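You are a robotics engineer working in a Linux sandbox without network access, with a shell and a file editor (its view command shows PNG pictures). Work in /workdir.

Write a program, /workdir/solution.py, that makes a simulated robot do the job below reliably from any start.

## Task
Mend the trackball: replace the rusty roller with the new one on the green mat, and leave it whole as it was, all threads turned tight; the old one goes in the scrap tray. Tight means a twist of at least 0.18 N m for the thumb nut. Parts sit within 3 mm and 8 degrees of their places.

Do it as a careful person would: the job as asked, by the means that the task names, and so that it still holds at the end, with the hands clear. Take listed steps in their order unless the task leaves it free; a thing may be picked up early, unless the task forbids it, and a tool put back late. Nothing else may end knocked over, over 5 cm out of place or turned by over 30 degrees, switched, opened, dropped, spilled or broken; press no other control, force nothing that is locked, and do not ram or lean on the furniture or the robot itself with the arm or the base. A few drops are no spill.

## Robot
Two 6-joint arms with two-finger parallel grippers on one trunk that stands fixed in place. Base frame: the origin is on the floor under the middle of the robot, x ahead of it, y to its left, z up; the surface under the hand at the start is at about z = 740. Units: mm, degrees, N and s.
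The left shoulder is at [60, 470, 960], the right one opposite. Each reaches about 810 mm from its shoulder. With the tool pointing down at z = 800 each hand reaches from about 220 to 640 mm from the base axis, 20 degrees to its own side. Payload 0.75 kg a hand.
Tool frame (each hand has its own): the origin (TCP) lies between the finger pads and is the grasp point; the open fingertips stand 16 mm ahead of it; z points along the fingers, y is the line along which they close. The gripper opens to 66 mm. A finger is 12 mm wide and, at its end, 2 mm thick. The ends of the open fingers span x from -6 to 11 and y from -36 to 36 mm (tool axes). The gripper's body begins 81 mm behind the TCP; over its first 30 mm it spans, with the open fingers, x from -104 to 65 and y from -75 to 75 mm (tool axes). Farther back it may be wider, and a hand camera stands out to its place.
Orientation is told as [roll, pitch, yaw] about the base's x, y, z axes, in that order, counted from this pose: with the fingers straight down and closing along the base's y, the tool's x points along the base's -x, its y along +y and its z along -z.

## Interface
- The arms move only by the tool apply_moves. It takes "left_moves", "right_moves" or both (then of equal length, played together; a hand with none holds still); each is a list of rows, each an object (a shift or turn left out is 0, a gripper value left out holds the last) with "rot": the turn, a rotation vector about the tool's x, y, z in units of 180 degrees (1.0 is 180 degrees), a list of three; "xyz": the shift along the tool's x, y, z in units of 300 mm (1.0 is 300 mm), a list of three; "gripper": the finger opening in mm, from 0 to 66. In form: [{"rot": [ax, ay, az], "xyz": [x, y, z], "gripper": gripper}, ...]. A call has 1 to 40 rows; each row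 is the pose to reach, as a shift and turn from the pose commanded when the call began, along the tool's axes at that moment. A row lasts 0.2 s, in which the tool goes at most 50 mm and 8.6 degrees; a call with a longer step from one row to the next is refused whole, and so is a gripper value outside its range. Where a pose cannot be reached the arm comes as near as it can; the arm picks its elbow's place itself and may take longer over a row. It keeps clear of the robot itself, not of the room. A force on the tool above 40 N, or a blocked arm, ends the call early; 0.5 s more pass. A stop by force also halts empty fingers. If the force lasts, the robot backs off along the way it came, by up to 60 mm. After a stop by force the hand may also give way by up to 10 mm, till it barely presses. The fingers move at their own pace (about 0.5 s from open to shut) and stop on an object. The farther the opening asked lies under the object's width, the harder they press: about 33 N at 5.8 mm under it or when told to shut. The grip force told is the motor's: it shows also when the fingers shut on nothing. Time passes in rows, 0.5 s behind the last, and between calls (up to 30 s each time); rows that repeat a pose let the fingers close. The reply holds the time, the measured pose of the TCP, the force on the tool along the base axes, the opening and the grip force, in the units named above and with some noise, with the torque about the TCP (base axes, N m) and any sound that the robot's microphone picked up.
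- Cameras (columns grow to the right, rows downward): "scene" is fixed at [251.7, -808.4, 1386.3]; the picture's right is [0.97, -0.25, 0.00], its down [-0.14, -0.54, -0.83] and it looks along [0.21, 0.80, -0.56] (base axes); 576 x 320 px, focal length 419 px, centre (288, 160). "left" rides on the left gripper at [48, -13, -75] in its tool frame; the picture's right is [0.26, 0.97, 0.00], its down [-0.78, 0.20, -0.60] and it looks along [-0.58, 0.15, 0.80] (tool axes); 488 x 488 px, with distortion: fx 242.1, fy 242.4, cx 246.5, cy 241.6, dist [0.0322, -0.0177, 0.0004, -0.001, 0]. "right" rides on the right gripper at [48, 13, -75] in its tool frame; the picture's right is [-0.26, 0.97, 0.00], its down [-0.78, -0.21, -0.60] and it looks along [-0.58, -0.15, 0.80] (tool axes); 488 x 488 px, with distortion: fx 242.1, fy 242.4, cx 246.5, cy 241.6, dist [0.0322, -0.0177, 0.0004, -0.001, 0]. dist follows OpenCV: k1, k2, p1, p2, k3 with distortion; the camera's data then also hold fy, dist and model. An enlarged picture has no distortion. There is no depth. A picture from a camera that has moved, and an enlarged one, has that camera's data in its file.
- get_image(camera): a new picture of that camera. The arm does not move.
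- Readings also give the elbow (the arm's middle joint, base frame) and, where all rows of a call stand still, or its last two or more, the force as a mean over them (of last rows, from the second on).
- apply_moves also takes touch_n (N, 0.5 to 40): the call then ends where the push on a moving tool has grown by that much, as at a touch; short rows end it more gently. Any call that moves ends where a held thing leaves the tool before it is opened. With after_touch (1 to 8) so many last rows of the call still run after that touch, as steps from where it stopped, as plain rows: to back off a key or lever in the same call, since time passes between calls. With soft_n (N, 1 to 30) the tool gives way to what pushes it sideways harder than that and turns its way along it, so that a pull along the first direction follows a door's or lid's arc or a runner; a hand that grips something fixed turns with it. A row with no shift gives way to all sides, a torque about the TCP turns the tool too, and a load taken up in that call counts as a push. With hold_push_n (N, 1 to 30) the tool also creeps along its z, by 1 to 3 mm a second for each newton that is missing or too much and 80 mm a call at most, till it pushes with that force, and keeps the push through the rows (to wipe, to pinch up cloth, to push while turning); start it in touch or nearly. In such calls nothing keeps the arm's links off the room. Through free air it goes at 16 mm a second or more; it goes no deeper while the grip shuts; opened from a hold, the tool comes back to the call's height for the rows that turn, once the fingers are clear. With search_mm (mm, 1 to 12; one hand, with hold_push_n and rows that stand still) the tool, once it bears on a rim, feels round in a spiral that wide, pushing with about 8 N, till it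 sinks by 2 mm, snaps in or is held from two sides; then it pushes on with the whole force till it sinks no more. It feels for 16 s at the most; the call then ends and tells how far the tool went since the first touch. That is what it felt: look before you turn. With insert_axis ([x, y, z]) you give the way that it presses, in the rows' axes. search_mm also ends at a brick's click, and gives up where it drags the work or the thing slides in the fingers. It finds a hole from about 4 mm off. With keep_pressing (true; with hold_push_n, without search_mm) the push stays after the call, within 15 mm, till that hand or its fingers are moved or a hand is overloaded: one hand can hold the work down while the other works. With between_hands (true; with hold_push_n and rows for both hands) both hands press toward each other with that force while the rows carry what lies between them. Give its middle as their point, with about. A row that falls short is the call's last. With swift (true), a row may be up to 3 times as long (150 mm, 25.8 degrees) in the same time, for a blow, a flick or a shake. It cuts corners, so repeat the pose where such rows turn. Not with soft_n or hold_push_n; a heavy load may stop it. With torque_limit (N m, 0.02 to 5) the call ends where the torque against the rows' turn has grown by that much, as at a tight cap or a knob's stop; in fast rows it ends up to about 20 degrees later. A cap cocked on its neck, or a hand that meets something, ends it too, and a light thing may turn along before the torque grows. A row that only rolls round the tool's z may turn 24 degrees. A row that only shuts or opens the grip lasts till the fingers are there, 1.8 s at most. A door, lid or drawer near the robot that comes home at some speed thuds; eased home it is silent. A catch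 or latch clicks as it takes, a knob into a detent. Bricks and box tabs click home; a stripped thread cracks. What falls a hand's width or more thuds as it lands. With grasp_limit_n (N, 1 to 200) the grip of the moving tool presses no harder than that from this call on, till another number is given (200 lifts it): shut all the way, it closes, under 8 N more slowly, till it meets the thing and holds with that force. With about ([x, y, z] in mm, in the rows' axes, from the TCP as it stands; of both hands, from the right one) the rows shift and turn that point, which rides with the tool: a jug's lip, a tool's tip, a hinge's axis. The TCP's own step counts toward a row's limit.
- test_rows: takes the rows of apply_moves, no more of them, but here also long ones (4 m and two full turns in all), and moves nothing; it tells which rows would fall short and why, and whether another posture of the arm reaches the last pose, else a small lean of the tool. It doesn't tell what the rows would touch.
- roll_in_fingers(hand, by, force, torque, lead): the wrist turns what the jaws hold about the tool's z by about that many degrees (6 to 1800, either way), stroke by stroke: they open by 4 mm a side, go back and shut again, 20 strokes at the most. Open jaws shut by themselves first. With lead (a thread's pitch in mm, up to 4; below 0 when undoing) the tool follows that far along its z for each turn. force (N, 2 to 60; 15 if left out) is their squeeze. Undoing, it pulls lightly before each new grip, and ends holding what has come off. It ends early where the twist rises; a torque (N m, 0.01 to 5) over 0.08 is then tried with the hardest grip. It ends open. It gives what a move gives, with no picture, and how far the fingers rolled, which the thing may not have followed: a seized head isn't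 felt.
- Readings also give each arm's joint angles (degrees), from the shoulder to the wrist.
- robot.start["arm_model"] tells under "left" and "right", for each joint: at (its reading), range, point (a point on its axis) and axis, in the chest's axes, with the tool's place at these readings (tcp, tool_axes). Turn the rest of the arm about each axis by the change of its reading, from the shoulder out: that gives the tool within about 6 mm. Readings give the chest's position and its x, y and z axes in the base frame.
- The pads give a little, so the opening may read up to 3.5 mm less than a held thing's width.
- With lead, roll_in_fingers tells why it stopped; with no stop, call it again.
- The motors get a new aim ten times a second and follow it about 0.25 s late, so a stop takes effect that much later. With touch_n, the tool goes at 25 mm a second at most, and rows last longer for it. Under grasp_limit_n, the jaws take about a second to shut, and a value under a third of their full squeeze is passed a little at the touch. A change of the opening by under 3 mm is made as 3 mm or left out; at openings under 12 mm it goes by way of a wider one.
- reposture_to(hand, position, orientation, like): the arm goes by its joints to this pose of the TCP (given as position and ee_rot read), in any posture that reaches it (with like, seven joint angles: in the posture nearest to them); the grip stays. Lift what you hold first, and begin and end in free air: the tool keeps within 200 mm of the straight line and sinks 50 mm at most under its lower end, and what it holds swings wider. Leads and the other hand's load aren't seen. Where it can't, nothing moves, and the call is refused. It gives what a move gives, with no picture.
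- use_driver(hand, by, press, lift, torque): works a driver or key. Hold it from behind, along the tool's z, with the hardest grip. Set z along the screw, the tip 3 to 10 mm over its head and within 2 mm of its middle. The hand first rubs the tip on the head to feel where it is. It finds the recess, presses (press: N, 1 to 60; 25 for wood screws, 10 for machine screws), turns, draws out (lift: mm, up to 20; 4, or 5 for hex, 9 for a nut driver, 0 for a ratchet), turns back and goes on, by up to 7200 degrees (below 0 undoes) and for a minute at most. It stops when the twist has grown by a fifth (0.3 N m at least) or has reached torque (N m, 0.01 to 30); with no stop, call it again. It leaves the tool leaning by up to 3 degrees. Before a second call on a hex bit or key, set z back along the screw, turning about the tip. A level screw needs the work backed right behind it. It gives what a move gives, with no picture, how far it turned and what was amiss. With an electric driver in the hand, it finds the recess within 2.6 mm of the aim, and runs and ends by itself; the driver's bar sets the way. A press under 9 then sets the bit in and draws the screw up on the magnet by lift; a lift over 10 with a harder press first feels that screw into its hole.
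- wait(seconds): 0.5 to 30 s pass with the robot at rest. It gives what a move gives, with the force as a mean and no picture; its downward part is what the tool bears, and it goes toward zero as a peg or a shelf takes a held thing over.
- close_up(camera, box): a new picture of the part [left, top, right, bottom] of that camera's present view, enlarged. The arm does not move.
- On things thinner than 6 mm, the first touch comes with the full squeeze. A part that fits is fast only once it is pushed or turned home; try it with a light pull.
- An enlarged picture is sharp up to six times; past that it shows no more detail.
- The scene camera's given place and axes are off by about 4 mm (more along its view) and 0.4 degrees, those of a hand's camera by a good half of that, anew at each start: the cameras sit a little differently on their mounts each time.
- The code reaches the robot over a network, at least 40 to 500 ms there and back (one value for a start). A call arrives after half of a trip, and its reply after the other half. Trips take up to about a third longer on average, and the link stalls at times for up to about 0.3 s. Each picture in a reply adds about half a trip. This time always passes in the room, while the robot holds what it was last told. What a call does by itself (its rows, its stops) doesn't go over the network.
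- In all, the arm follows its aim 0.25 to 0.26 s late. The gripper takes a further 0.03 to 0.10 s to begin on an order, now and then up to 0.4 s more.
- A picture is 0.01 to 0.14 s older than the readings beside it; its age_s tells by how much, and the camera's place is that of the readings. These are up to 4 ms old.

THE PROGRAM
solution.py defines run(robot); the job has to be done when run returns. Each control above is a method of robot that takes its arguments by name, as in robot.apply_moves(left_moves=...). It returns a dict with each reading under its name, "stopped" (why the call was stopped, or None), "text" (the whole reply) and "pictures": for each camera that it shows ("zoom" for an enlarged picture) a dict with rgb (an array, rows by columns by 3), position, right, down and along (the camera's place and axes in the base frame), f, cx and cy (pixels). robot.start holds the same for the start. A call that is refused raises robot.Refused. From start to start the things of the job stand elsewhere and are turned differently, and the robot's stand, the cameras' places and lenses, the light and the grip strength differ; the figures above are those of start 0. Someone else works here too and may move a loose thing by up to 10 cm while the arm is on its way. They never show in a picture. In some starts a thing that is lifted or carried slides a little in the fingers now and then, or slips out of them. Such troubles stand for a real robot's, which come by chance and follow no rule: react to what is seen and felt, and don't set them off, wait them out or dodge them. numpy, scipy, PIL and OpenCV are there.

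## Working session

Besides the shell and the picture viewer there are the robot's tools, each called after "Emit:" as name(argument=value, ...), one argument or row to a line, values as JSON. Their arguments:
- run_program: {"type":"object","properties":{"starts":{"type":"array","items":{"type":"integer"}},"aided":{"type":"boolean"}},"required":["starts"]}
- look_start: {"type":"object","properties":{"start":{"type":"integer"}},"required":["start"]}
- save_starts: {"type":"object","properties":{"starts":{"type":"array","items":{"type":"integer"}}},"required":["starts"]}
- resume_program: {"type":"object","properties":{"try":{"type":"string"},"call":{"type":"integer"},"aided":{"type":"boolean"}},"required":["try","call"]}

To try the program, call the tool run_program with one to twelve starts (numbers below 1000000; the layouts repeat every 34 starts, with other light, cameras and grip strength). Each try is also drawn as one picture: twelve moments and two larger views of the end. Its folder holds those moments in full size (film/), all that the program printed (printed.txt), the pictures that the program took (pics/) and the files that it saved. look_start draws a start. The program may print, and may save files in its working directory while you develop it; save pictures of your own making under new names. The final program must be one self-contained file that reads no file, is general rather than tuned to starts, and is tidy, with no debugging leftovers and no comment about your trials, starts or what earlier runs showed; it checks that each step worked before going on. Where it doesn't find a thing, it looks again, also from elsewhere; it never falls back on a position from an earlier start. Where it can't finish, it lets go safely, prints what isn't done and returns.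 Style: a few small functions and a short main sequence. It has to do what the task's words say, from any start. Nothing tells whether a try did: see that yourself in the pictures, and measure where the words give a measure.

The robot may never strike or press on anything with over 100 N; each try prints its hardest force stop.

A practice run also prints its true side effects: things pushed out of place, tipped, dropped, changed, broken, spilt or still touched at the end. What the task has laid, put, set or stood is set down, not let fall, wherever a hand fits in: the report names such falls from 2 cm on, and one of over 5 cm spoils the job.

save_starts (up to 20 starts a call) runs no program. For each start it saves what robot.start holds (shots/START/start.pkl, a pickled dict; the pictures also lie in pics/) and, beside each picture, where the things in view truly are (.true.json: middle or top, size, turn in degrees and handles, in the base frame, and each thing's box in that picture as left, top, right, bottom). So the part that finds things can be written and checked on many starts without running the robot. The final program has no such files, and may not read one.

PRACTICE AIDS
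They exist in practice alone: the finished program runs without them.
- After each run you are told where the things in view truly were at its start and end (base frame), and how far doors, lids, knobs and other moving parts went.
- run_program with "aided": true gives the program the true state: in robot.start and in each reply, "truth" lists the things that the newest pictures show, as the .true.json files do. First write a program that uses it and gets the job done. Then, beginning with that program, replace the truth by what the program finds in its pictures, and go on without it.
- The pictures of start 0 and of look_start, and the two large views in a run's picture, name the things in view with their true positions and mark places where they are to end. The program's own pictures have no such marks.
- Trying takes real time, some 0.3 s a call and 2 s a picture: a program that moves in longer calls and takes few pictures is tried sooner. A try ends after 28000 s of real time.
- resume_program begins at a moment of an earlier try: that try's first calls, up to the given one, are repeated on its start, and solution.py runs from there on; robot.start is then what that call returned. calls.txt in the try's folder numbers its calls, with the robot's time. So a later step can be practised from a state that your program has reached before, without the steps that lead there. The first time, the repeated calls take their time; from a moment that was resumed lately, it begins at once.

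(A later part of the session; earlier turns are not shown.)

```bash
cd /workdir && python3 -c "
import json,pickle
for s in range(34):
    seen={}
    for c in ['scene','left','right']:
        d=json.load(open(f'shots/{s}/pics/000_{c}.true.json'))
        for k,v in d.items():
            if isinstance(v,list):
                for e in v:
                    key=(e['name'],tuple(e.get('centre',e.get('top'))))
                    seen.setdefault(key,[e,''])
                    if 'box' in e: seen[key][1]+=c[0]
    print('---',s)
    for (n,p),(e,cs) in seen.items():
        if any(w in n for w in ['roller','case','tray','mat','nut','ring','stand','rest']) and 'top' not in e: print('  ',n,p,e.get('size'),e.get('yaw'),e.get('tilt'),cs)
    print('   others:',[n for (n,p) in seen if not any(w in n for w in ['roller','case','tray','mat','nut'])])
"; python3 -c "
import numpy,scipy,cv2,PIL
print(numpy.__version__,scipy.__version__,cv2.__version__,PIL.__version__)
import importlib
for m in ['matplotlib','torch','mujoco','sklearn','skimage','numba']:
    print(m, importlib.util.find_spec(m))
"
```

```text
--- 0
   roller (582.0, 75.0, 747.0) [38.0, 13.0, 13.0] 110.0 61 s
   thumb nut (397.0, 128.0, 804.0) [26.0, 26.0, 14.0] -90.0 0 slr
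   thumb nut (493.0, 32.0, 804.0) [26.0, 26.0, 14.0] -90.0 0 sl
   trackball case (445.0, 80.0, 777.0) [130.0, 130.0, 61.0] -90.0 0 slr
   scrap tray (392.0, -163.0, 758.0) [110.0, 85.0, 22.0] 175.0 0 sr
   green mat (415.0, 80.0, 751.0) [580.0, 270.0, 22.0] -90.0 0 slr
   others: ['yellow ball', 'trackball cover', 'pink arcade button', 'yellow cloth', 'gamepad leaflet', 'teal arcade button', 'orange arcade button']
--- 1
   roller (287.0, -133.0, 753.0) [38.0, 13.0, 13.0] 69.0 0 slr
   thumb nut (347.0, 28.0, 804.0) [26.0, 26.0, 14.0] -90.0 0 slr
   thumb nut (443.0, -68.0, 804.0) [26.0, 26.0, 14.0] -90.0 0 sr
   scrap tray (414.0, -200.0, 758.0) [110.0, 85.0, 22.0] -80.0 0 slr
   trackball case (395.0, -20.0, 777.0) [130.0, 130.0, 61.0] -90.0 0 slr
   green mat (365.0, -20.0, 751.0) [580.0, 270.0, 22.0] -90.0 0 slr
   others: ['yellow ball', 'trackball cover', 'yellow cloth', 'gamepad leaflet', 'trackball leaflet', 'pink arcade button', 'teal arcade button', 'orange arcade button']
--- 2
   roller (276.0, -216.0, 753.0) [38.0, 13.0, 13.0] 89.0 0 s
   thumb nut (347.0, 28.0, 804.0) [26.0, 26.0, 14.0] -90.0 0 sl
   thumb nut (443.0, -68.0, 804.0) [26.0, 26.0, 14.0] -90.0 0 sr
   scrap tray (466.0, -174.0, 758.0) [110.0, 85.0, 22.0] 109.0 0 slr
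   trackball case (395.0, -20.0, 777.0) [130.0, 130.0, 61.0] -90.0 0 slr
   green mat (365.0, -20.0, 751.0) [580.0, 270.0, 22.0] -90.0 0 slr
   others: ['yellow ball', 'trackball cover', 'yellow cloth', 'trackball leaflet', 'gamepad leaflet', 'pink arcade button', 'teal arcade button']
--- 3
   roller (314.0, 75.0, 746.0) [38.0, 13.0, 13.0] -122.0 56 slr
   thumb nut (447.0, 178.0, 804.0) [26.0, 26.0, 14.0] -90.0 0 sl
   thumb nut (543.0, 82.0, 804.0) [26.0, 26.0, 14.0] -90.0 0 s
   trackball case (495.0, 130.0, 777.0) [130.0, 130.0, 61.0] -90.0 0 slr
   green mat (465.0, 130.0, 751.0) [580.0, 270.0, 22.0] -90.0 0 slr
   scrap tray (535.0, -35.0, 758.0) [110.0, 85.0, 22.0] 34.0 0 slr
   others: ['yellow ball', 'trackball cover', 'yellow cloth']
--- 4
   roller (288.0, -50.0, 753.0) [38.0, 13.0, 13.0] 122.0 0 slr
   thumb nut (397.0, 78.0, 804.0) [26.0, 26.0, 14.0] -90.0 0 slr
   thumb nut (493.0, -18.0, 804.0) [26.0, 26.0, 14.0] -90.0 0 s
   trackball case (445.0, 30.0, 777.0) [130.0, 130.0, 61.0] -90.0 0 slr
   green mat (415.0, 30.0, 751.0) [580.0, 270.0, 22.0] -90.0 0 slr
   scrap tray (459.0, -149.0, 758.0) [110.0, 85.0, 22.0] 120.0 0 slr
   others: ['yellow ball', 'trackball cover', 'yellow cloth', 'pink arcade button', 'gamepad leaflet']
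--- 5
   roller (453.0, -87.0, 753.0) [38.0, 13.0, 13.0] 102.0 0 slr
   thumb nut (447.0, 178.0, 804.0) [26.0, 26.0, 14.0] -90.0 0 slr
   thumb nut (543.0, 82.0, 804.0) [26.0, 26.0, 14.0] -90.0 0 sl
   trackball case (495.0, 130.0, 777.0) [130.0, 130.0, 61.0] -90.0 0 slr
   green mat (465.0, 130.0, 751.0) [580.0, 270.0, 22.0] -90.0 0 slr
   scrap tray (553.0, -21.0, 758.0) [110.0, 85.0, 22.0] 151.0 0 sr
   others: ['yellow ball', 'trackball cover', 'yellow cloth', 'gamepad leaflet', 'pink arcade button']
--- 6
   roller (307.0, -58.0, 753.0) [38.0, 13.0, 13.0] -103.0 0 sr
   thumb nut (397.0, 128.0, 804.0) [26.0, 26.0, 14.0] -90.0 0 slr
   thumb nut (493.0, 32.0, 804.0) [26.0, 26.0, 14.0] -90.0 0 sl
   scrap tray (459.0, -102.0, 758.0) [110.0, 85.0, 22.0] -80.0 0 slr
   trackball case (445.0, 80.0, 777.0) [130.0, 130.0, 61.0] -90.0 0 slr
   green mat (415.0, 80.0, 751.0) [580.0, 270.0, 22.0] -90.0 0 slr
   others: ['yellow ball', 'trackball cover', 'yellow cloth', 'gamepad leaflet', 'pink arcade button', 'trackball leaflet', 'orange arcade button']
--- 7
   roller (378.0, 25.0, 753.0) [38.0, 13.0, 13.0] -99.0 0 slr
   thumb nut (447.0, 128.0, 804.0) [26.0, 26.0, 14.0] -90.0 0 sl
   thumb nut (543.0, 32.0, 804.0) [26.0, 26.0, 14.0] -90.0 0 sl
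   scrap tray (462.0, -70.0, 758.0) [110.0, 85.0, 22.0] -87.0 0 slr
   trackball case (495.0, 80.0, 777.0) [130.0, 130.0, 61.0] -90.0 0 slr
   green mat (465.0, 80.0, 751.0) [580.0, 270.0, 22.0] -90.0 0 slr
   others: ['yellow ball', 'trackball cover', 'yellow cloth', 'trackball leaflet']
--- 8
   roller (367.0, -76.0, 753.0) [38.0, 13.0, 13.0] -85.0 0 sr
   thumb nut (447.0, 228.0, 804.0) [26.0, 26.0, 14.0] -90.0 0 sl
   thumb nut (543.0, 132.0, 804.0) [26.0, 26.0, 14.0] -90.0 0 s
   scrap tray (341.0, 204.0, 758.0) [110.0, 85.0, 22.0] -9.0 0 slr
   trackball case (495.0, 180.0, 777.0) [130.0, 130.0, 61.0] -90.0 0 slr
   green mat (465.0, 180.0, 751.0) [580.0, 270.0, 22.0] -90.0 0 slr
   others: ['yellow ball', 'trackball cover', 'yellow cloth', 'pink arcade button', 'teal arcade button', 'orange arcade button', 'gamepad leaflet']
--- 9
   roller (332.0, 104.0, 753.0) [38.0, 13.0, 13.0] 31.0 0 slr
   thumb nut (397.0, 178.0, 804.0) [26.0, 26.0, 14.0] -90.0 0 lr
   thumb nut (493.0, 82.0, 804.0) [26.0, 26.0, 14.0] -90.0 0 sl
   scrap tray (485.0, -44.0, 758.0) [110.0, 85.0, 22.0] 122.0 0 slr
   trackball case (445.0, 130.0, 777.0) [130.0, 130.0, 61.0] -90.0 0 slr
   green mat (415.0, 130.0, 751.0) [580.0, 270.0, 22.0] -90.0 0 slr
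   others: ['yellow ball', 'trackball cover', 'yellow cloth', 'gamepad leaflet', 'trackball leaflet', 'pink arcade button']
--- 10
   roller (415.0, 187.0, 753.0) [38.0, 13.0, 13.0] 68.0 0 slr
   thumb nut (447.0, 128.0, 804.0) [26.0, 26.0, 14.0] -90.0 0 slr
   thumb nut (543.0, 32.0, 804.0) [26.0, 26.0, 14.0] -90.0 0 slr
   scrap tray (358.0, 11.0, 758.0) [110.0, 85.0, 22.0] 89.0 0 slr
   trackball case (495.0, 80.0, 777.0) [130.0, 130.0, 61.0] -90.0 0 slr
   green mat (465.0, 80.0, 751.0) [580.0, 270.0, 22.0] -90.0 0 slr
   others: ['yellow ball', 'trackball cover', 'pink arcade button', 'teal arcade button', 'yellow cloth', 'yellow arcade button', 'gamepad leaflet', 'blue arcade button']
--- 11
   roller (304.0, -31.0, 753.0) [38.0, 13.0, 13.0] 32.0 0 slr
   thumb nut (397.0, 28.0, 804.0) [26.0, 26.0, 14.0] -90.0 0 slr
   thumb nut (493.0, -68.0, 804.0) [26.0, 26.0, 14.0] -90.0 0 s
   trackball case (445.0, -20.0, 777.0) [130.0, 130.0, 61.0] -90.0 0 slr
   green mat (415.0, -20.0, 751.0) [580.0, 270.0, 22.0] -90.0 0 slr
   scrap tray (455.0, -181.0, 758.0) [110.0, 85.0, 22.0] 139.0 0 slr
   others: ['yellow ball', 'trackball cover', 'pink arcade button', 'yellow cloth', 'gamepad leaflet', 'teal arcade button']
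--- 12
   roller (329.0, 19.0, 753.0) [38.0, 13.0, 13.0] -62.0 0 slr
   thumb nut (397.0, 78.0, 804.0) [26.0, 26.0, 14.0] -90.0 0 slr
   thumb nut (493.0, -18.0, 804.0) [26.0, 26.0, 14.0] -90.0 0 sr
   trackball case (445.0, 30.0, 777.0) [130.0, 130.0, 61.0] -90.0 0 slr
   green mat (415.0, 30.0, 751.0) [580.0, 270.0, 22.0] -90.0 0 slr
   scrap tray (476.0, -133.0, 758.0) [110.0, 85.0, 22.0] 69.0 0 slr
   others: ['yellow ball', 'trackball cover', 'gamepad leaflet', 'pink arcade button', 'teal arcade button', 'yellow cloth', 'orange arcade button', 'yellow arcade button']
--- 13
   roller (383.0, 273.0, 753.0) [38.0, 13.0, 13.0] -2.0 0 sl
   thumb nut (447.0, 228.0, 804.0) [26.0, 26.0, 14.0] -90.0 0 s
   thumb nut (543.0, 132.0, 804.0) [26.0, 26.0, 14.0] -90.0 0 s
   scrap tray (552.0, 5.0, 758.0) [110.0, 85.0, 22.0] 70.0 0 sr
   green mat (465.0, 180.0, 751.0) [580.0, 270.0, 22.0] -90.0 0 slr
   trackball case (495.0, 180.0, 777.0) [130.0, 130.0, 61.0] -90.0 0 slr
   others: ['yellow ball', 'trackball cover', 'yellow cloth', 'pink arcade button', 'teal arcade button']
--- 14
   roller (372.0, -181.0, 753.0) [38.0, 13.0, 13.0] 171.0 0 lr
   thumb nut (397.0, 128.0, 804.0) [26.0, 26.0, 14.0] -90.0 0 sl
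   thumb nut (493.0, 32.0, 804.0) [26.0, 26.0, 14.0] -90.0 0 slr
   scrap tray (402.0, -76.0, 758.0) [110.0, 85.0, 22.0] -74.0 0 slr
   trackball case (445.0, 80.0, 777.0) [130.0, 130.0, 61.0] -90.0 0 slr
   green mat (415.0, 80.0, 751.0) [580.0, 270.0, 22.0] -90.0 0 slr
   others: ['yellow ball', 'trackball cover', 'yellow cloth', 'trackball leaflet', 'pocket spray']
--- 15
   roller (294.0, -29.0, 753.0) [38.0, 13.0, 13.0] 109.0 0 sl
   thumb nut (397.0, 78.0, 804.0) [26.0, 26.0, 14.0] -90.0 0 sl
   thumb nut (493.0, -18.0, 804.0) [26.0, 26.0, 14.0] -90.0 0 sr
   scrap tray (428.0, -149.0, 758.0) [110.0, 85.0, 22.0] -34.0 0 slr
   trackball case (445.0, 30.0, 777.0) [130.0, 130.0, 61.0] -90.0 0 slr
   green mat (415.0, 30.0, 751.0) [580.0, 270.0, 22.0] -90.0 0 slr
   others: ['yellow ball', 'trackball cover', 'yellow cloth', 'trackball leaflet', 'gamepad leaflet']
--- 16
   roller (323.0, 95.0, 753.0) [38.0, 13.0, 13.0] -81.0 0 slr
   thumb nut (397.0, 178.0, 804.0) [26.0, 26.0, 14.0] -90.0 0 sl
   thumb nut (493.0, 82.0, 804.0) [26.0, 26.0, 14.0] -90.0 0 s
   scrap tray (400.0, -84.0, 758.0) [110.0, 85.0, 22.0] -119.0 0 slr
   trackball case (445.0, 130.0, 777.0) [130.0, 130.0, 61.0] -90.0 0 slr
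   green mat (415.0, 130.0, 751.0) [580.0, 270.0, 22.0] -90.0 0 slr
   others: ['yellow ball', 'trackball cover', 'yellow cloth', 'gamepad leaflet', 'trackball leaflet', 'pink arcade button']
--- 17
   roller (437.0, -18.0, 753.0) [38.0, 13.0, 13.0] -45.0 0 slr
   thumb nut (447.0, 178.0, 804.0) [26.0, 26.0, 14.0] -90.0 0 sl
   thumb nut (543.0, 82.0, 804.0) [26.0, 26.0, 14.0] -90.0 0 sr
   trackball case (495.0, 130.0, 777.0) [130.0, 130.0, 61.0] -90.0 0 slr
   green mat (465.0, 130.0, 751.0) [580.0, 270.0, 22.0] -90.0 0 slr
   scrap tray (544.0, -38.0, 758.0) [110.0, 85.0, 22.0] 41.0 0 slr
   others: ['yellow ball', 'trackball cover', 'yellow cloth']
--- 18
   roller (321.0, 72.0, 753.0) [38.0, 13.0, 13.0] 72.0 0 slr
   thumb nut (397.0, 178.0, 804.0) [26.0, 26.0, 14.0] -90.0 0 slr
   thumb nut (493.0, 82.0, 804.0) [26.0, 26.0, 14.0] -90.0 0 s
   scrap tray (451.0, -50.0, 758.0) [110.0, 85.0, 22.0] -29.0 0 slr
   trackball case (445.0, 130.0, 777.0) [130.0, 130.0, 61.0] -90.0 0 slr
   green mat (415.0, 130.0, 751.0) [580.0, 270.0, 22.0] -90.0 0 slr
   others: ['yellow ball', 'trackball cover', 'yellow cloth', 'gamepad leaflet', 'trackball leaflet']
--- 19
   roller (391.0, -122.0, 753.0) [38.0, 13.0, 13.0] -108.0 0 sr
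   thumb nut (397.0, 128.0, 804.0) [26.0, 26.0, 14.0] -90.0 0 slr
   thumb nut (493.0, 32.0, 804.0) [26.0, 26.0, 14.0] -90.0 0 s
   trackball case (445.0, 80.0, 777.0) [130.0, 130.0, 61.0] -90.0 0 slr
   green mat (415.0, 80.0, 751.0) [580.0, 270.0, 22.0] -90.0 0 slr
   scrap tray (504.0, -98.0, 758.0) [110.0, 85.0, 22.0] -97.0 0 slr
   others: ['yellow ball', 'trackball cover', 'yellow cloth', 'gamepad leaflet', 'trackball leaflet']
--- 20
   roller (523.0, -46.0, 753.0) [38.0, 13.0, 13.0] 48.0 0 sl
   thumb nut (397.0, 128.0, 804.0) [26.0, 26.0, 14.0] -90.0 0 sl
   thumb nut (493.0, 32.0, 804.0) [26.0, 26.0, 14.0] -90.0 0 slr
   scrap tray (434.0, -148.0, 758.0) [110.0, 85.0, 22.0] -86.0 0 slr
   trackball case (445.0, 80.0, 777.0) [130.0, 130.0, 61.0] -90.0 0 slr
   green mat (415.0, 80.0, 751.0) [580.0, 270.0, 22.0] -90.0 0 slr
   others: ['yellow ball', 'trackball cover', 'yellow cloth', 'trackball leaflet', 'gamepad leaflet', 'pink arcade button', 'teal arcade button']
--- 21
   roller (302.0, -13.0, 753.0) [38.0, 13.0, 13.0] -112.0 0 sr
   thumb nut (397.0, 128.0, 804.0) [26.0, 26.0, 14.0] -90.0 0 slr
   thumb nut (493.0, 32.0, 804.0) [26.0, 26.0, 14.0] -90.0 0 sl
   scrap tray (437.0, -137.0, 758.0) [110.0, 85.0, 22.0] 128.0 0 sr
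   trackball case (445.0, 80.0, 777.0) [130.0, 130.0, 61.0] -90.0 0 slr
   green mat (415.0, 80.0, 751.0) [580.0, 270.0, 22.0] -90.0 0 slr
   others: ['yellow ball', 'trackball cover', 'yellow cloth', 'gamepad leaflet', 'teal arcade button', 'orange arcade button', 'yellow arcade button', 'trackball leaflet']
--- 22
   roller (403.0, -28.0, 753.0) [38.0, 13.0, 13.0] 76.0 0 slr
   thumb nut (397.0, 128.0, 804.0) [26.0, 26.0, 14.0] -90.0 0 lr
   thumb nut (493.0, 32.0, 804.0) [26.0, 26.0, 14.0] -90.0 0 sr
   trackball case (445.0, 80.0, 777.0) [130.0, 130.0, 61.0] -90.0 0 slr
   green mat (415.0, 80.0, 751.0) [580.0, 270.0, 22.0] -90.0 0 slr
   scrap tray (431.0, -133.0, 758.0) [110.0, 85.0, 22.0] -99.0 0 slr
   others: ['yellow ball', 'trackball cover', 'gamepad leaflet', 'pink arcade button', 'yellow cloth', 'teal arcade button', 'orange arcade button']
--- 23
   roller (232.0, 57.0, 747.0) [38.0, 13.0, 13.0] 119.0 158 s
   thumb nut (397.0, 228.0, 804.0) [26.0, 26.0, 14.0] -90.0 0 slr
   thumb nut (493.0, 132.0, 804.0) [26.0, 26.0, 14.0] -90.0 0 sl
   scrap tray (526.0, 30.0, 758.0) [110.0, 85.0, 22.0] 90.0 0 slr
   trackball case (445.0, 180.0, 777.0) [130.0, 130.0, 61.0] -90.0 0 slr
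   green mat (415.0, 180.0, 751.0) [580.0, 270.0, 22.0] -90.0 0 slr
   others: ['yellow ball', 'trackball cover', 'yellow cloth', 'gamepad leaflet', 'trackball leaflet', 'pink arcade button']
--- 24
   roller (497.0, 191.0, 753.0) [38.0, 13.0, 13.0] -32.0 0 slr
   thumb nut (447.0, 128.0, 804.0) [26.0, 26.0, 14.0] -90.0 0 slr
   thumb nut (543.0, 32.0, 804.0) [26.0, 26.0, 14.0] -90.0 0 s
   scrap tray (473.0, -122.0, 758.0) [110.0, 85.0, 22.0] -17.0 0 slr
   trackball case (495.0, 80.0, 777.0) [130.0, 130.0, 61.0] -90.0 0 slr
   green mat (465.0, 80.0, 751.0) [580.0, 270.0, 22.0] -90.0 0 slr
   others: ['yellow ball', 'trackball cover', 'yellow cloth']
--- 25
   roller (351.0, 105.0, 753.0) [38.0, 13.0, 13.0] -106.0 0 slr
   thumb nut (447.0, 128.0, 804.0) [26.0, 26.0, 14.0] -90.0 0 sl
   thumb nut (543.0, 32.0, 804.0) [26.0, 26.0, 14.0] -90.0 0 s
   trackball case (495.0, 80.0, 777.0) [130.0, 130.0, 61.0] -90.0 0 slr
   green mat (465.0, 80.0, 751.0) [580.0, 270.0, 22.0] -90.0 0 slr
   scrap tray (550.0, -79.0, 758.0) [110.0, 85.0, 22.0] 78.0 0 slr
   others: ['yellow ball', 'trackball cover', 'pink arcade button', 'teal arcade button', 'yellow cloth']
--- 26
   roller (303.0, -135.0, 747.0) [38.0, 13.0, 13.0] -137.0 153 slr
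   thumb nut (447.0, 128.0, 804.0) [26.0, 26.0, 14.0] -90.0 0 l
   thumb nut (543.0, 32.0, 804.0) [26.0, 26.0, 14.0] -90.0 0 slr
   scrap tray (478.0, -122.0, 758.0) [110.0, 85.0, 22.0] -174.0 0 slr
   trackball case (495.0, 80.0, 777.0) [130.0, 130.0, 61.0] -90.0 0 slr
   green mat (465.0, 80.0, 751.0) [580.0, 270.0, 22.0] -90.0 0 slr
   others: ['yellow ball', 'trackball cover', 'yellow cloth', 'trackball leaflet', 'pocket spray']
--- 27
   roller (313.0, 51.0, 753.0) [38.0, 13.0, 13.0] 27.0 0 slr
   thumb nut (397.0, 128.0, 804.0) [26.0, 26.0, 14.0] -90.0 0 slr
   thumb nut (493.0, 32.0, 804.0) [26.0, 26.0, 14.0] -90.0 0 s
   scrap tray (493.0, -73.0, 758.0) [110.0, 85.0, 22.0] -13.0 0 slr
   trackball case (445.0, 80.0, 777.0) [130.0, 130.0, 61.0] -90.0 0 slr
   green mat (415.0, 80.0, 751.0) [580.0, 270.0, 22.0] -90.0 0 slr
   others: ['yellow ball', 'trackball cover', 'yellow cloth']
--- 28
   roller (297.0, -220.0, 753.0) [38.0, 13.0, 13.0] -46.0 0 sr
   thumb nut (397.0, 78.0, 804.0) [26.0, 26.0, 14.0] -90.0 0 lr
   thumb nut (493.0, -18.0, 804.0) [26.0, 26.0, 14.0] -90.0 0 s
   trackball case (445.0, 30.0, 777.0) [130.0, 130.0, 61.0] -90.0 0 slr
   green mat (415.0, 30.0, 751.0) [580.0, 270.0, 22.0] -90.0 0 slr
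   scrap tray (445.0, -163.0, 758.0) [110.0, 85.0, 22.0] -134.0 0 slr
   others: ['yellow ball', 'trackball cover', 'yellow cloth', 'gamepad leaflet']
--- 29
   roller (594.0, 134.0, 747.0) [38.0, 13.0, 13.0] -126.0 137 s
   thumb nut (397.0, 228.0, 804.0) [26.0, 26.0, 14.0] -90.0 0 sl
   thumb nut (493.0, 132.0, 804.0) [26.0, 26.0, 14.0] -90.0 0 s
   scrap tray (472.0, 20.0, 758.0) [110.0, 85.0, 22.0] 41.0 0 slr
   trackball case (445.0, 180.0, 777.0) [130.0, 130.0, 61.0] -90.0 0 slr
   green mat (415.0, 180.0, 751.0) [580.0, 270.0, 22.0] -90.0 0 slr
   others: ['yellow ball', 'trackball cover', 'yellow cloth', 'trackball leaflet', 'gamepad leaflet', 'pocket spray']
--- 30
   roller (444.0, 226.0, 753.0) [38.0, 13.0, 13.0] -175.0 0 slr
   thumb nut (447.0, 178.0, 804.0) [26.0, 26.0, 14.0] -90.0 0 slr
   thumb nut (543.0, 82.0, 804.0) [26.0, 26.0, 14.0] -90.0 0 s
   scrap tray (326.0, 136.0, 758.0) [110.0, 85.0, 22.0] -89.0 9 slr
   trackball case (495.0, 130.0, 777.0) [130.0, 130.0, 61.0] -90.0 0 slr
   green mat (465.0, 130.0, 751.0) [580.0, 270.0, 22.0] -90.0 0 slr
   others: ['yellow ball', 'trackball cover', 'pink arcade button', 'teal arcade button', 'yellow cloth', 'white arcade button', 'gamepad leaflet', 'yellow arcade button']
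--- 31
   roller (295.0, 115.0, 753.0) [38.0, 13.0, 13.0] 77.0 0 slr
   thumb nut (397.0, 128.0, 804.0) [26.0, 26.0, 14.0] -90.0 0 slr
   thumb nut (493.0, 32.0, 804.0) [26.0, 26.0, 14.0] -90.0 0 sl
   scrap tray (430.0, -101.0, 758.0) [110.0, 85.0, 22.0] -101.0 0 slr
   trackball case (445.0, 80.0, 777.0) [130.0, 130.0, 61.0] -90.0 0 slr
   green mat (415.0, 80.0, 751.0) [580.0, 270.0, 22.0] -90.0 0 slr
   others: ['yellow ball', 'trackball cover', 'yellow cloth', 'pink arcade button', 'gamepad leaflet', 'teal arcade button', 'orange arcade button', 'trackball leaflet', 'yellow arcade button']
--- 32
   roller (393.0, -156.0, 753.0) [38.0, 13.0, 13.0] -47.0 0 slr
   thumb nut (397.0, 128.0, 804.0) [26.0, 26.0, 14.0] -90.0 0 sl
   thumb nut (493.0, 32.0, 804.0) [26.0, 26.0, 14.0] -90.0 0 sl
   scrap tray (420.0, -80.0, 758.0) [110.0, 85.0, 22.0] 178.0 0 slr
   trackball case (445.0, 80.0, 777.0) [130.0, 130.0, 61.0] -90.0 0 slr
   green mat (415.0, 80.0, 751.0) [580.0, 270.0, 22.0] -90.0 0 slr
   others: ['yellow ball', 'trackball cover', 'yellow cloth', 'trackball leaflet', 'gamepad leaflet']
--- 33
   roller (342.0, 148.0, 753.0) [38.0, 13.0, 13.0] 46.0 0 slr
   thumb nut (447.0, 228.0, 804.0) [26.0, 26.0, 14.0] -90.0 0 slr
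   thumb nut (543.0, 132.0, 804.0) [26.0, 26.0, 14.0] -90.0 0 sl
   scrap tray (485.0, 24.0, 758.0) [110.0, 85.0, 22.0] 69.0 0 slr
   trackball case (495.0, 180.0, 777.0) [130.0, 130.0, 61.0] -90.0 0 slr
   green mat (465.0, 180.0, 751.0) [580.0, 270.0, 22.0] -90.0 0 slr
   others: ['yellow ball', 'trackball cover', 'yellow cloth', 'pink arcade button', 'gamepad leaflet', 'teal arcade button', 'orange arcade button']
2.3.5 1.16.1 4.12.0 12.3.0
matplotlib None
torch None
sklearn None
skimage None
numba None
```

```bash
cd /workdir && mkdir -p dev view && cat > dev/mont.py <<'E'
import pickle,cv2,numpy as np,sys
def load(s): return pickle.load(open(f'/workdir/shots/{s}/start.pkl','rb'))
def grid(ims,n):
    h=max(i.shape[0] for i in ims); w=max(i.shape[1] for i in ims)
    rows=(len(ims)+n-1)//n
    out=np.zeros((rows*h,n*w,3),np.uint8)
    for k,i in enumerate(ims):
        out[k//n*h:k//n*h+i.shape[0],k%n*w:k%n*w+i.shape[1]]=i
    return out
def save(name,rgb): cv2.imwrite('/workdir/view/'+name,np.ascontiguousarray(rgb[...,::-1]))
if __name__=='__main__':
    save('m0.png',grid([load(s)['pictures']['scene']['rgb'] for s in range(12)],3))
    save('s0.png',cv2.resize(load(0)['pictures']['scene']['rgb'],None,fx=3,fy=3,interpolation=cv2.INTER_CUBIC))
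    for s in range(34):
        d=load(s); p=d['pictures']['scene']
        print(s,p['position'],p['along'],p['f'],d['left_position'],d['right_position'],d['chest position'],d['pictures']['left']['f'],d['arm_model']['left']['point'][0])
E
python3 dev/mont.py
```

```text
0 [ 251.7 -808.4 1386.3] [ 0.2115  0.8038 -0.556 ] 419.4 [355.5, 221.4, 1047.8] [278.0, -82.5, 1053.5] [0.1, -0.0, 960.0] 242.1 [60.0, 470.0, -48.0]
1 [   18.8 -1179.1  1606.6] [ 0.2647  0.7615 -0.5916] 439.6 [344.9, 80.2, 999.4] [367.9, -198.7, 1003.9] [-0.0, 0.1, 960.0] 242.1 [60.0, 470.0, -48.1]
2 [-169.8  307.  1923.5] [ 0.4101 -0.4412 -0.7982] 439.6 [348.9, 60.6, 1018.9] [395.1, -214.2, 992.6] [0.1, 0.0, 960.1] 242.1 [60.0, 470.0, -48.1]
3 [-118.8  447.5 1508.3] [ 0.5825 -0.4959 -0.644 ] 439.6 [364.7, 262.8, 1053.7] [277.9, -82.8, 1052.2] [0.1, -0.1, 960.1] 242.1 [60.0, 470.0, -48.0]
4 [ 241.2 -747.9 1581.9] [ 0.2561  0.6413 -0.7232] 439.6 [331.8, 123.8, 999.6] [321.7, -147.6, 1043.9] [-0.0, 0.2, 959.9] 242.1 [60.0, 470.0, -48.1]
5 [ 280.8 -618.3 1545.2] [ 0.2555  0.648  -0.7175] 428.5 [366.8, 200.5, 988.1] [346.9, -72.7, 1028.7] [-0.1, 0.1, 960.1] 242.1 [60.0, 470.0, -48.1]
6 [  21.9    4.1 1746.4] [ 0.3727 -0.0549 -0.9263] 376.6 [372.9, 189.7, 1017.9] [341.4, -91.2, 1002.0] [0.0, 0.1, 960.0] 242.1 [60.0, 470.0, -48.0]
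7 [ 245.7  604.5 1384.5] [ 0.1563 -0.7967 -0.5838] 439.6 [316.3, 160.7, 1080.1] [396.4, -132.8, 966.5] [0.0, -0.1, 960.1] 242.1 [60.0, 470.0, -48.1]
8 [  79.1  477.2 1667.1] [ 0.2971 -0.5067 -0.8093] 395.8 [371.3, 355.0, 1001.2] [349.2, -60.3, 1019.5] [0.0, -0.0, 960.1] 242.1 [60.0, 470.0, -48.0]
9 [  110.7 -1001.3  1662.2] [ 0.2335  0.766  -0.5989] 439.6 [381.9, 245.8, 1068.1] [350.1, -51.3, 986.6] [0.0, 0.1, 959.9] 242.1 [60.0, 470.0, -48.1]
10 [  26.4  479.8 1615.4] [ 0.3645 -0.5744 -0.733 ] 439.6 [434.3, 327.3, 1033.8] [347.2, -68.9, 1021.3] [-0.2, -0.1, 960.1] 242.1 [60.0, 470.0, -48.1]
11 [-185.9  400.5 1359.4] [ 0.6195 -0.5932 -0.5142] 439.6 [333.2, 118.8, 1046.9] [302.9, -183.6, 1078.0] [-0.1, -0.2, 960.1] 242.1 [60.0, 470.0, -48.1]
12 [ 243.5 -766.2 1543.1] [ 0.2528  0.6722 -0.6959] 439.2 [397.4, 130.3, 965.4] [332.5, -122.2, 1040.0] [-0.1, -0.0, 960.1] 242.1 [60.0, 470.0, -48.0]
13 [ 182.8  696.3 1452.8] [ 0.2193 -0.7274 -0.6503] 435.3 [334.2, 326.4, 990.2] [351.2, -42.6, 965.2] [0.0, 0.3, 960.1] 242.1 [60.0, 470.0, -48.0]
14 [  -3.2  509.4 1873.4] [ 0.2963 -0.5357 -0.7907] 439.6 [272.5, 99.1, 1080.3] [379.7, -175.5, 1000.5] [0.1, 0.0, 960.1] 242.1 [60.0, 470.0, -48.0]
15 [ 113.2 -798.1 1494.1] [ 0.3101  0.7195 -0.6214] 439.6 [323.2, 145.7, 1039.8] [407.0, -188.0, 966.7] [-0.1, -0.1, 960.0] 242.1 [60.0, 470.0, -48.0]
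16 [  21.7  -64.6 2105.2] [ 0.263   0.0124 -0.9647] 439.6 [361.9, 210.3, 1052.0] [344.6, -77.8, 987.3] [0.0, -0.1, 959.9] 242.1 [60.0, 470.0, -48.1]
17 [ 111.6 -763.9 1850.1] [ 0.3728  0.5512 -0.7465] 439.6 [338.6, 245.8, 1048.3] [287.4, -42.7, 1056.4] [-0.2, -0.1, 959.9] 242.1 [60.0, 470.0, -48.0]
18 [-106.6  394.4 1529.5] [ 0.5508 -0.4368 -0.7112] 439.6 [347.5, 233.2, 1035.3] [344.2, -82.9, 1012.8] [0.0, 0.1, 959.9] 242.1 [60.0, 470.0, -48.0]
19 [   3.2  380.8 1540.9] [ 0.4293 -0.5582 -0.71  ] 439.6 [365.5, 202.6, 991.3] [341.2, -94.1, 1001.7] [-0.0, -0.1, 960.0] 242.1 [60.0, 470.0, -48.0]
20 [ -18.2  -37.  2042. ] [ 0.354  -0.0334 -0.9347] 439.6 [371.2, 192.9, 1032.1] [390.0, -150.7, 966.6] [-0.0, -0.1, 959.8] 242.1 [60.0, 470.0, -48.0]
21 [ -45.1  447.1 1563.9] [ 0.4677 -0.5652 -0.6795] 439.6 [403.4, 246.9, 1019.5] [339.1, -101.4, 1009.4] [0.0, -0.1, 959.9] 242.1 [60.0, 470.0, -48.1]
22 [ 124.5 -555.1 1601.6] [ 0.3835  0.5342 -0.7534] 439.6 [374.5, 186.2, 997.1] [275.2, -91.1, 1053.4] [0.1, 0.0, 960.1] 242.1 [60.0, 470.0, -48.0]
23 [ 258.8 -732.6 1446.2] [ 0.1529  0.7912 -0.5921] 430.6 [367.5, 292.8, 1071.3] [353.4, -3.9, 964.5] [0.0, -0.0, 960.0] 242.1 [60.0, 470.0, -48.0]
24 [ 235.3 -622.5 1566. ] [ 0.3099  0.604  -0.7343] 439.6 [319.3, 153.1, 1028.5] [329.6, -129.5, 1019.6] [0.0, 0.1, 960.0] 242.1 [60.0, 470.0, -48.0]
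25 [  74.2  396.5 1657.6] [ 0.3606 -0.4968 -0.7894] 416.4 [394.6, 269.8, 1072.4] [272.5, -99.1, 1080.4] [-0.0, -0.0, 959.9] 242.1 [60.0, 470.0, -48.1]
26 [  89.9 -124.9 2120.4] [ 0.2246 -0.0095 -0.9744] 439.6 [328.8, 131.9, 1049.1] [408.0, -200.8, 991.4] [0.1, 0.0, 960.0] 242.1 [60.0, 470.0, -48.0]
27 [ 205.2 -732.6 1526.6] [ 0.275   0.6898 -0.6697] 439.6 [300.4, 188.8, 1093.1] [342.7, -90.0, 1029.1] [0.0, -0.1, 960.1] 242.1 [60.0, 470.0, -48.0]
28 [ 139.4 -772.  1531.4] [ 0.345   0.6712 -0.6561] 439.6 [337.3, 107.0, 1004.5] [321.1, -149.1, 1025.5] [0.0, -0.3, 960.1] 242.1 [60.0, 470.0, -48.1]
29 [  27.3  436.8 1532. ] [ 0.4811 -0.4892 -0.7275] 439.6 [357.7, 284.1, 1072.9] [347.6, -62.4, 966.2] [-0.3, -0.3, 960.2] 242.1 [60.0, 470.0, -48.1]
30 [ 105.7  489.7 1677.2] [ 0.2747 -0.5457 -0.7917] 424.7 [401.9, 348.7, 1031.1] [286.5, -42.6, 1038.5] [0.1, -0.1, 959.9] 242.1 [60.0, 470.0, -48.1]
31 [-230.5  562.8 1836.2] [ 0.4959 -0.4753 -0.7268] 439.6 [387.7, 218.1, 1033.2] [331.6, -123.8, 1001.4] [-0.1, 0.1, 960.0] 242.1 [60.0, 470.0, -48.1]
32 [  49.9 -203.9 1695.2] [ 0.3863  0.0926 -0.9177] 439.6 [332.8, 122.1, 1047.7] [322.8, -145.6, 1007.4] [0.0, 0.1, 960.0] 242.1 [60.0, 470.0, -48.0]
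33 [ 311.5 -696.7 1470.1] [ 0.1443  0.7636 -0.6293] 413.5 [411.4, 346.6, 1068.5] [351.5, -45.0, 1016.8] [-0.0, -0.0, 959.9] 242.1 [60.0, 470.0, -48.1]
```

View /workdir/view/m0.png

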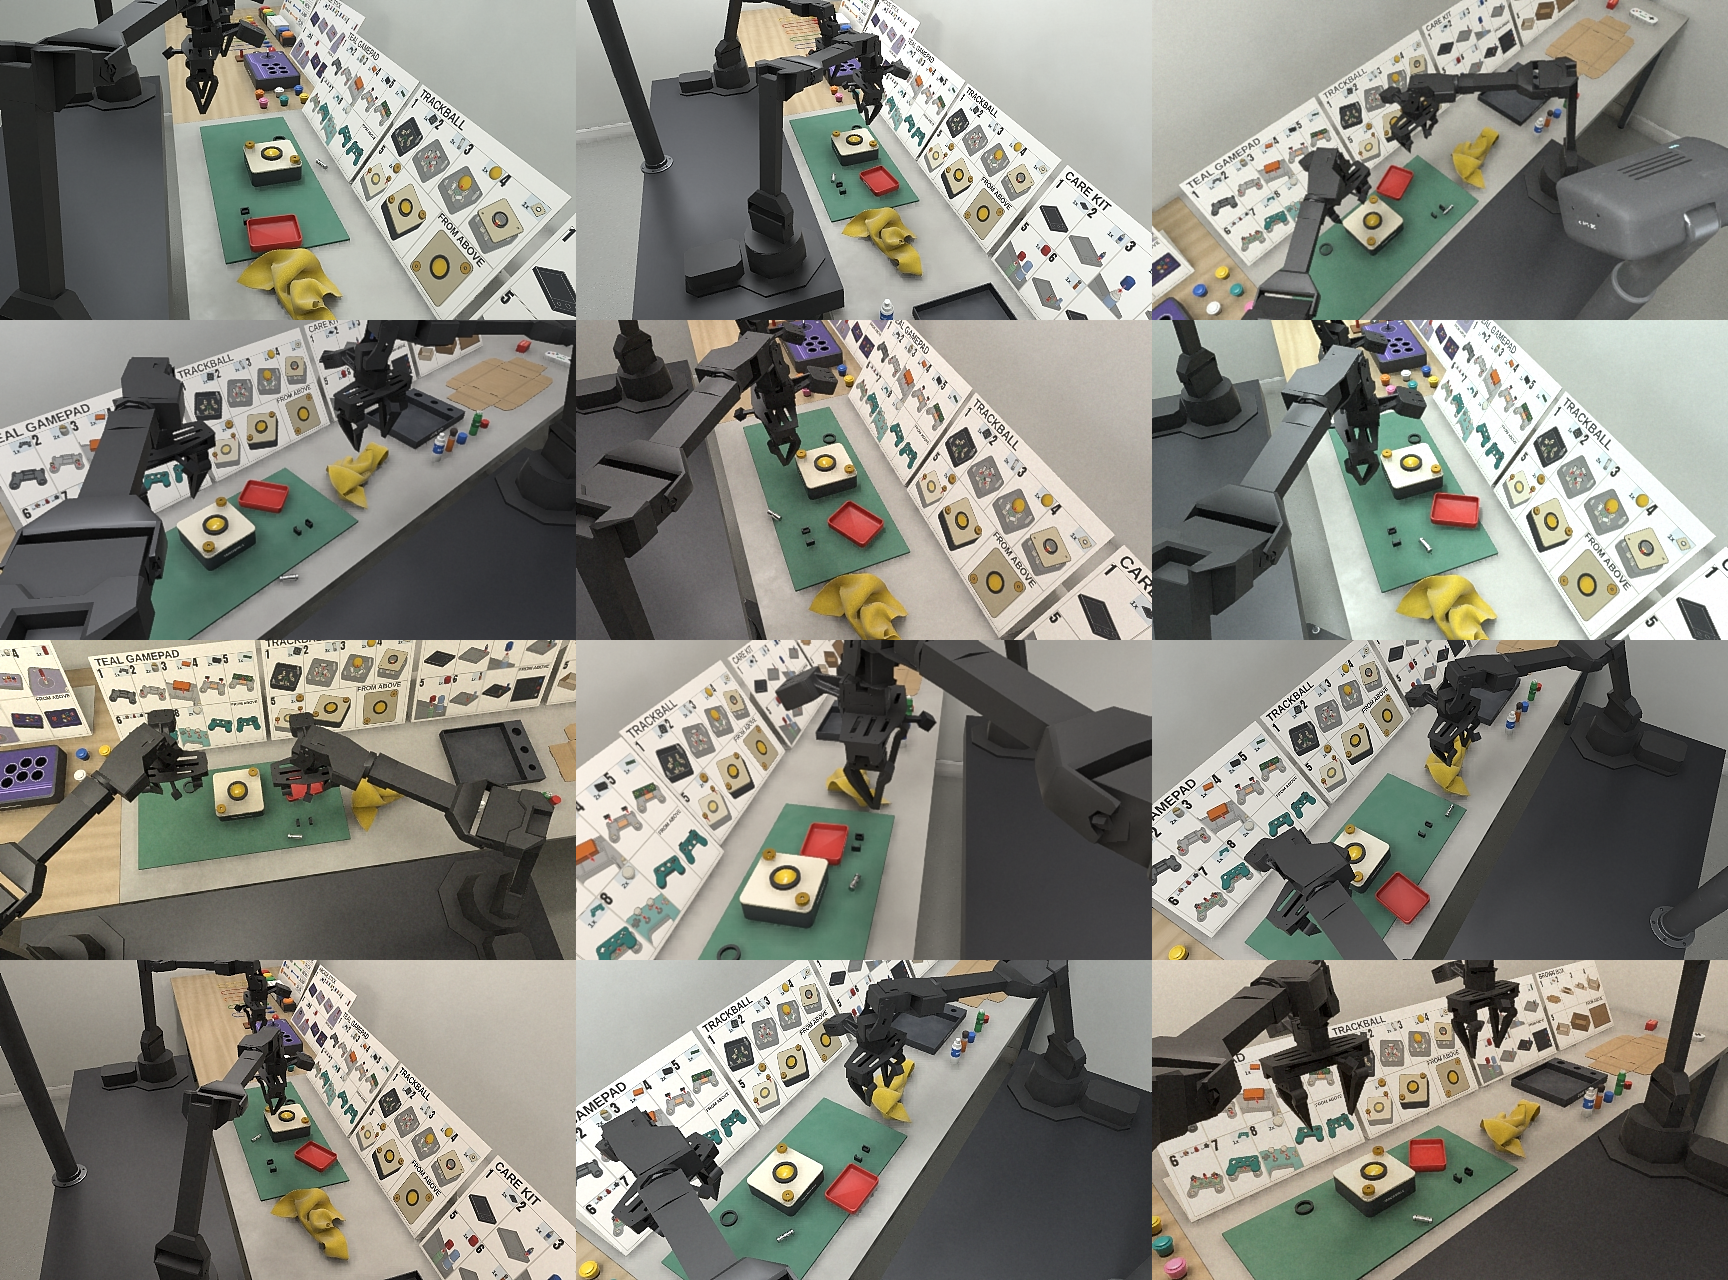

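View /workdir/view/s0.png

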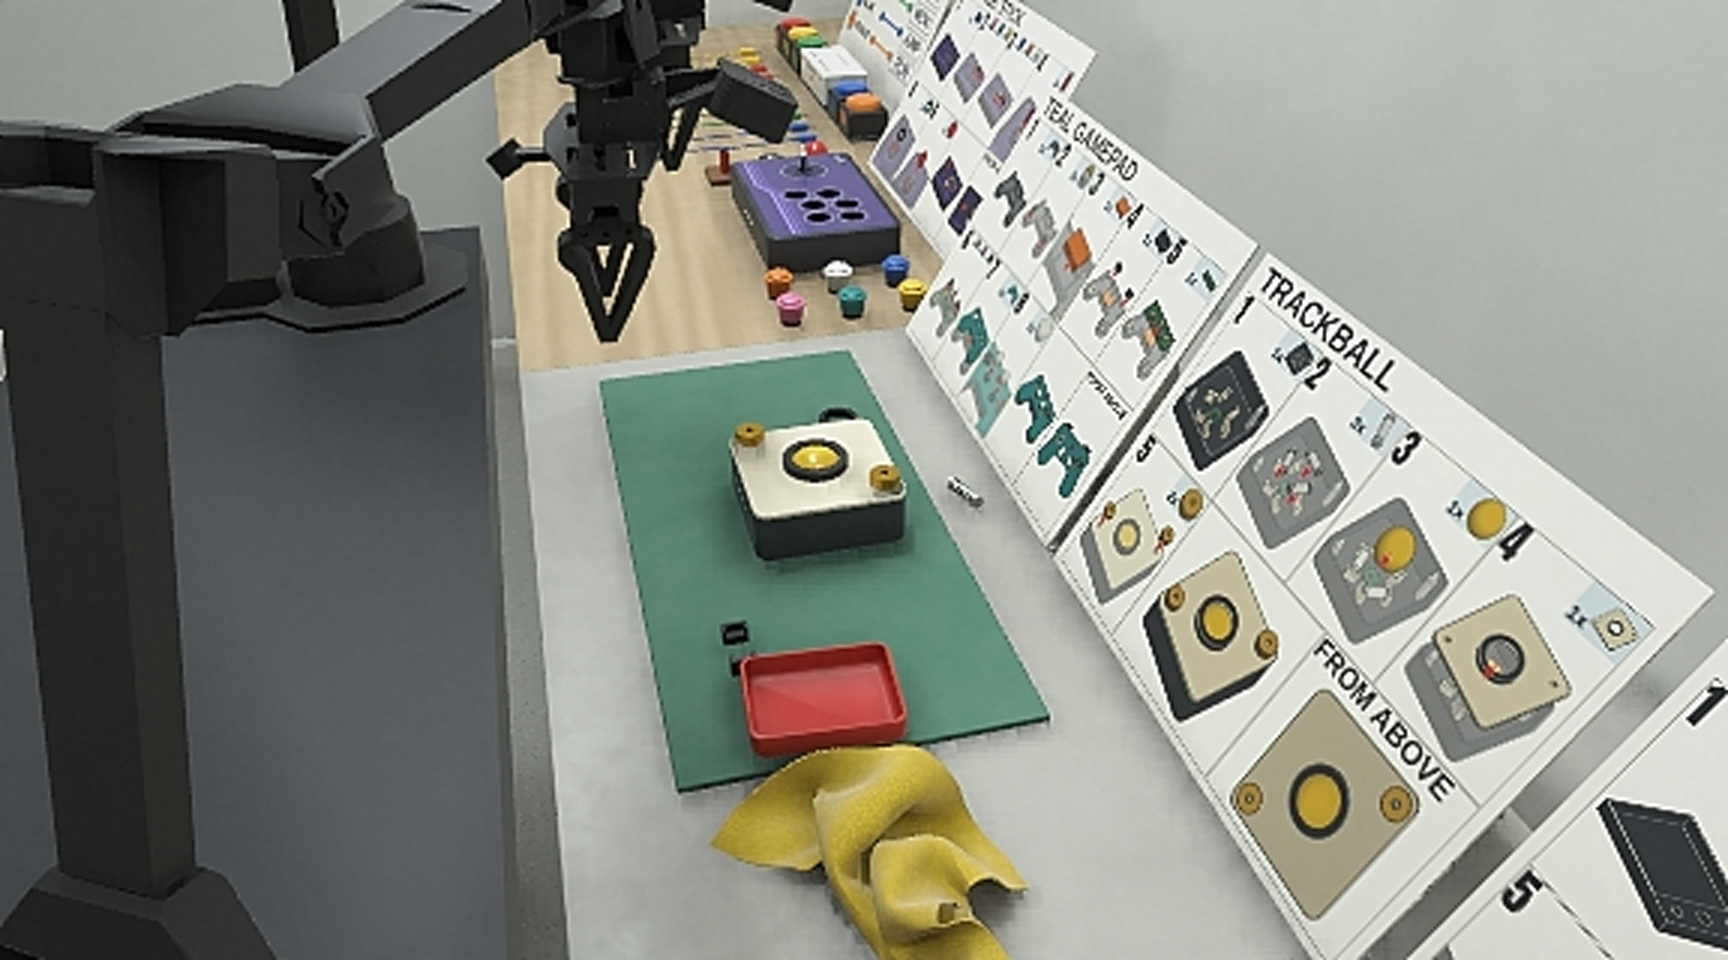

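```bash
cd /workdir && cat > dev/base0.py <<'E'
import numpy as np, cv2, pickle
from scipy.spatial.transform import Rotation as Rot
R0=np.diag([-1.,1,-1])
def rpy(r,p,y): return Rot.from_euler('xyz',[r,p,y],degrees=True).as_matrix()@R0
class Arm:
    def __init__(s,robot,side):
        s.robot=robot; s.side=side; s.read(robot.start); s.cp=s.p.copy(); s.cR=s.R.copy()
    def read(s,r):
        s.last=r
        s.p=np.array(r[s.side+'_position'],float); s.R=rpy(*r[s.side+'_ee_rot'])
        s.F=np.array(r[s.side+'_wrist_force'],float); s.M=np.array(r[s.side+'_moment'],float); s.w=r[s.side+'_width']
    def go(s,p,R=None,grip=None,step=40,astep=8,hold=0,**kw):
        R=s.cR if R is None else R
        d=s.cR.T@(np.array(p,float)-s.cp); rv=Rot.from_matrix(s.cR.T@R).as_rotvec(degrees=True)
        n=int(max(1,np.ceil(np.linalg.norm(d)/step),np.ceil(np.linalg.norm(rv)/astep)))
        rows=[dict(xyz=list(d*min(1,k/n)/300),rot=list(rv*min(1,k/n)/180)) for k in range(1,n+1+hold)]
        if grip is not None: rows[0]['gripper']=grip
        r=s.robot.apply_moves(**{s.side+'_moves':rows},**kw)
        s.cp=np.array(p,float); s.cR=R; s.read(r)
        print(s.side,'t',r['time'],'cmd',s.cp.round(1),'err',(s.p-s.cp).round(1),'rerr',Rot.from_matrix(s.R@s.cR.T).as_rotvec(degrees=True).round(1),'F',s.F,'M',s.M,'w',s.w,'q',r[s.side+'_joint angles'],r['stopped'],list(r['pictures']))
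        return r
SAVED={}
def keep(name,r):
    SAVED[name]=r
    pickle.dump(r,open(name+'.pkl','wb'))
E
cat dev/base0.py > solution.py; cat >> solution.py <<'E'
def run(robot):
    print([m for m in dir(robot) if not m.startswith('_')])
    L=Arm(robot,'left'); R=Arm(robot,'right')
    r=R.go([480,-300,1000],rpy(0,-20,0)); print(r['text']); print(r.keys())
    r=robot.get_image(camera='right'); print(r['text'], r.keys()); keep('leaf',r)
    for i,b in enumerate([(60,60,260,260),(230,60,430,260),(60,200,260,400),(230,200,430,400)]):
        r=robot.close_up(camera='right',box=list(b)); keep(f'leaf{i}',r)
    print(r['text'], r.keys(), {k:(v if k!='rgb' else v.shape) for k,v in r['pictures']['zoom'].items()})
    L.go([400,30,900],rpy(0,0,0))
    keep('a',robot.get_image(camera='left'))
    keep('az',robot.close_up(camera='left',box=[120,60,370,310]))
    L.go([420,30,850],rpy(0,0,0))
    keep('b',robot.get_image(camera='left'))
    L.go([397,78,835],rpy(0,0,0))
    keep('c',robot.get_image(camera='left'))
    keep('cz',robot.close_up(camera='left',box=[160,100,330,270]))
    L.go([397,78,870],rpy(0,0,0),grip=0,hold=4)
    keep('d',robot.get_image(camera='left'))
    keep('s',robot.get_image(camera='scene'))
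    keep('sz',robot.close_up(camera='scene',box=[190,90,330,190]))
    R.go([288,-50,900],rpy(0,0,0))
    R.go([288,-50,810],rpy(0,0,30))
    keep('e',robot.get_image(camera='right'))
    keep('ez',robot.close_up(camera='right',box=[170,90,320,240]))
E
```

```text
(no output)
```

```bash
cd /workdir && sed -i 's/    R.go(\[288,-50,900\],rpy(0,0,0))/    L.go([380,280,950],rpy(0,0,0),grip=66)\n    keep("f",robot.get_image(camera="left"))\n    R.go([288,-50,900],rpy(0,0,0))/' solution.py && tail -8 solution.py
```

```text
    keep('s',robot.get_image(camera='scene'))
    keep('sz',robot.close_up(camera='scene',box=[190,90,330,190]))
    L.go([380,280,950],rpy(0,0,0),grip=66)
    keep("f",robot.get_image(camera="left"))
    R.go([288,-50,900],rpy(0,0,0))
    R.go([288,-50,810],rpy(0,0,30))
    keep('e',robot.get_image(camera='right'))
    keep('ez',robot.close_up(camera='right',box=[170,90,320,240]))
```

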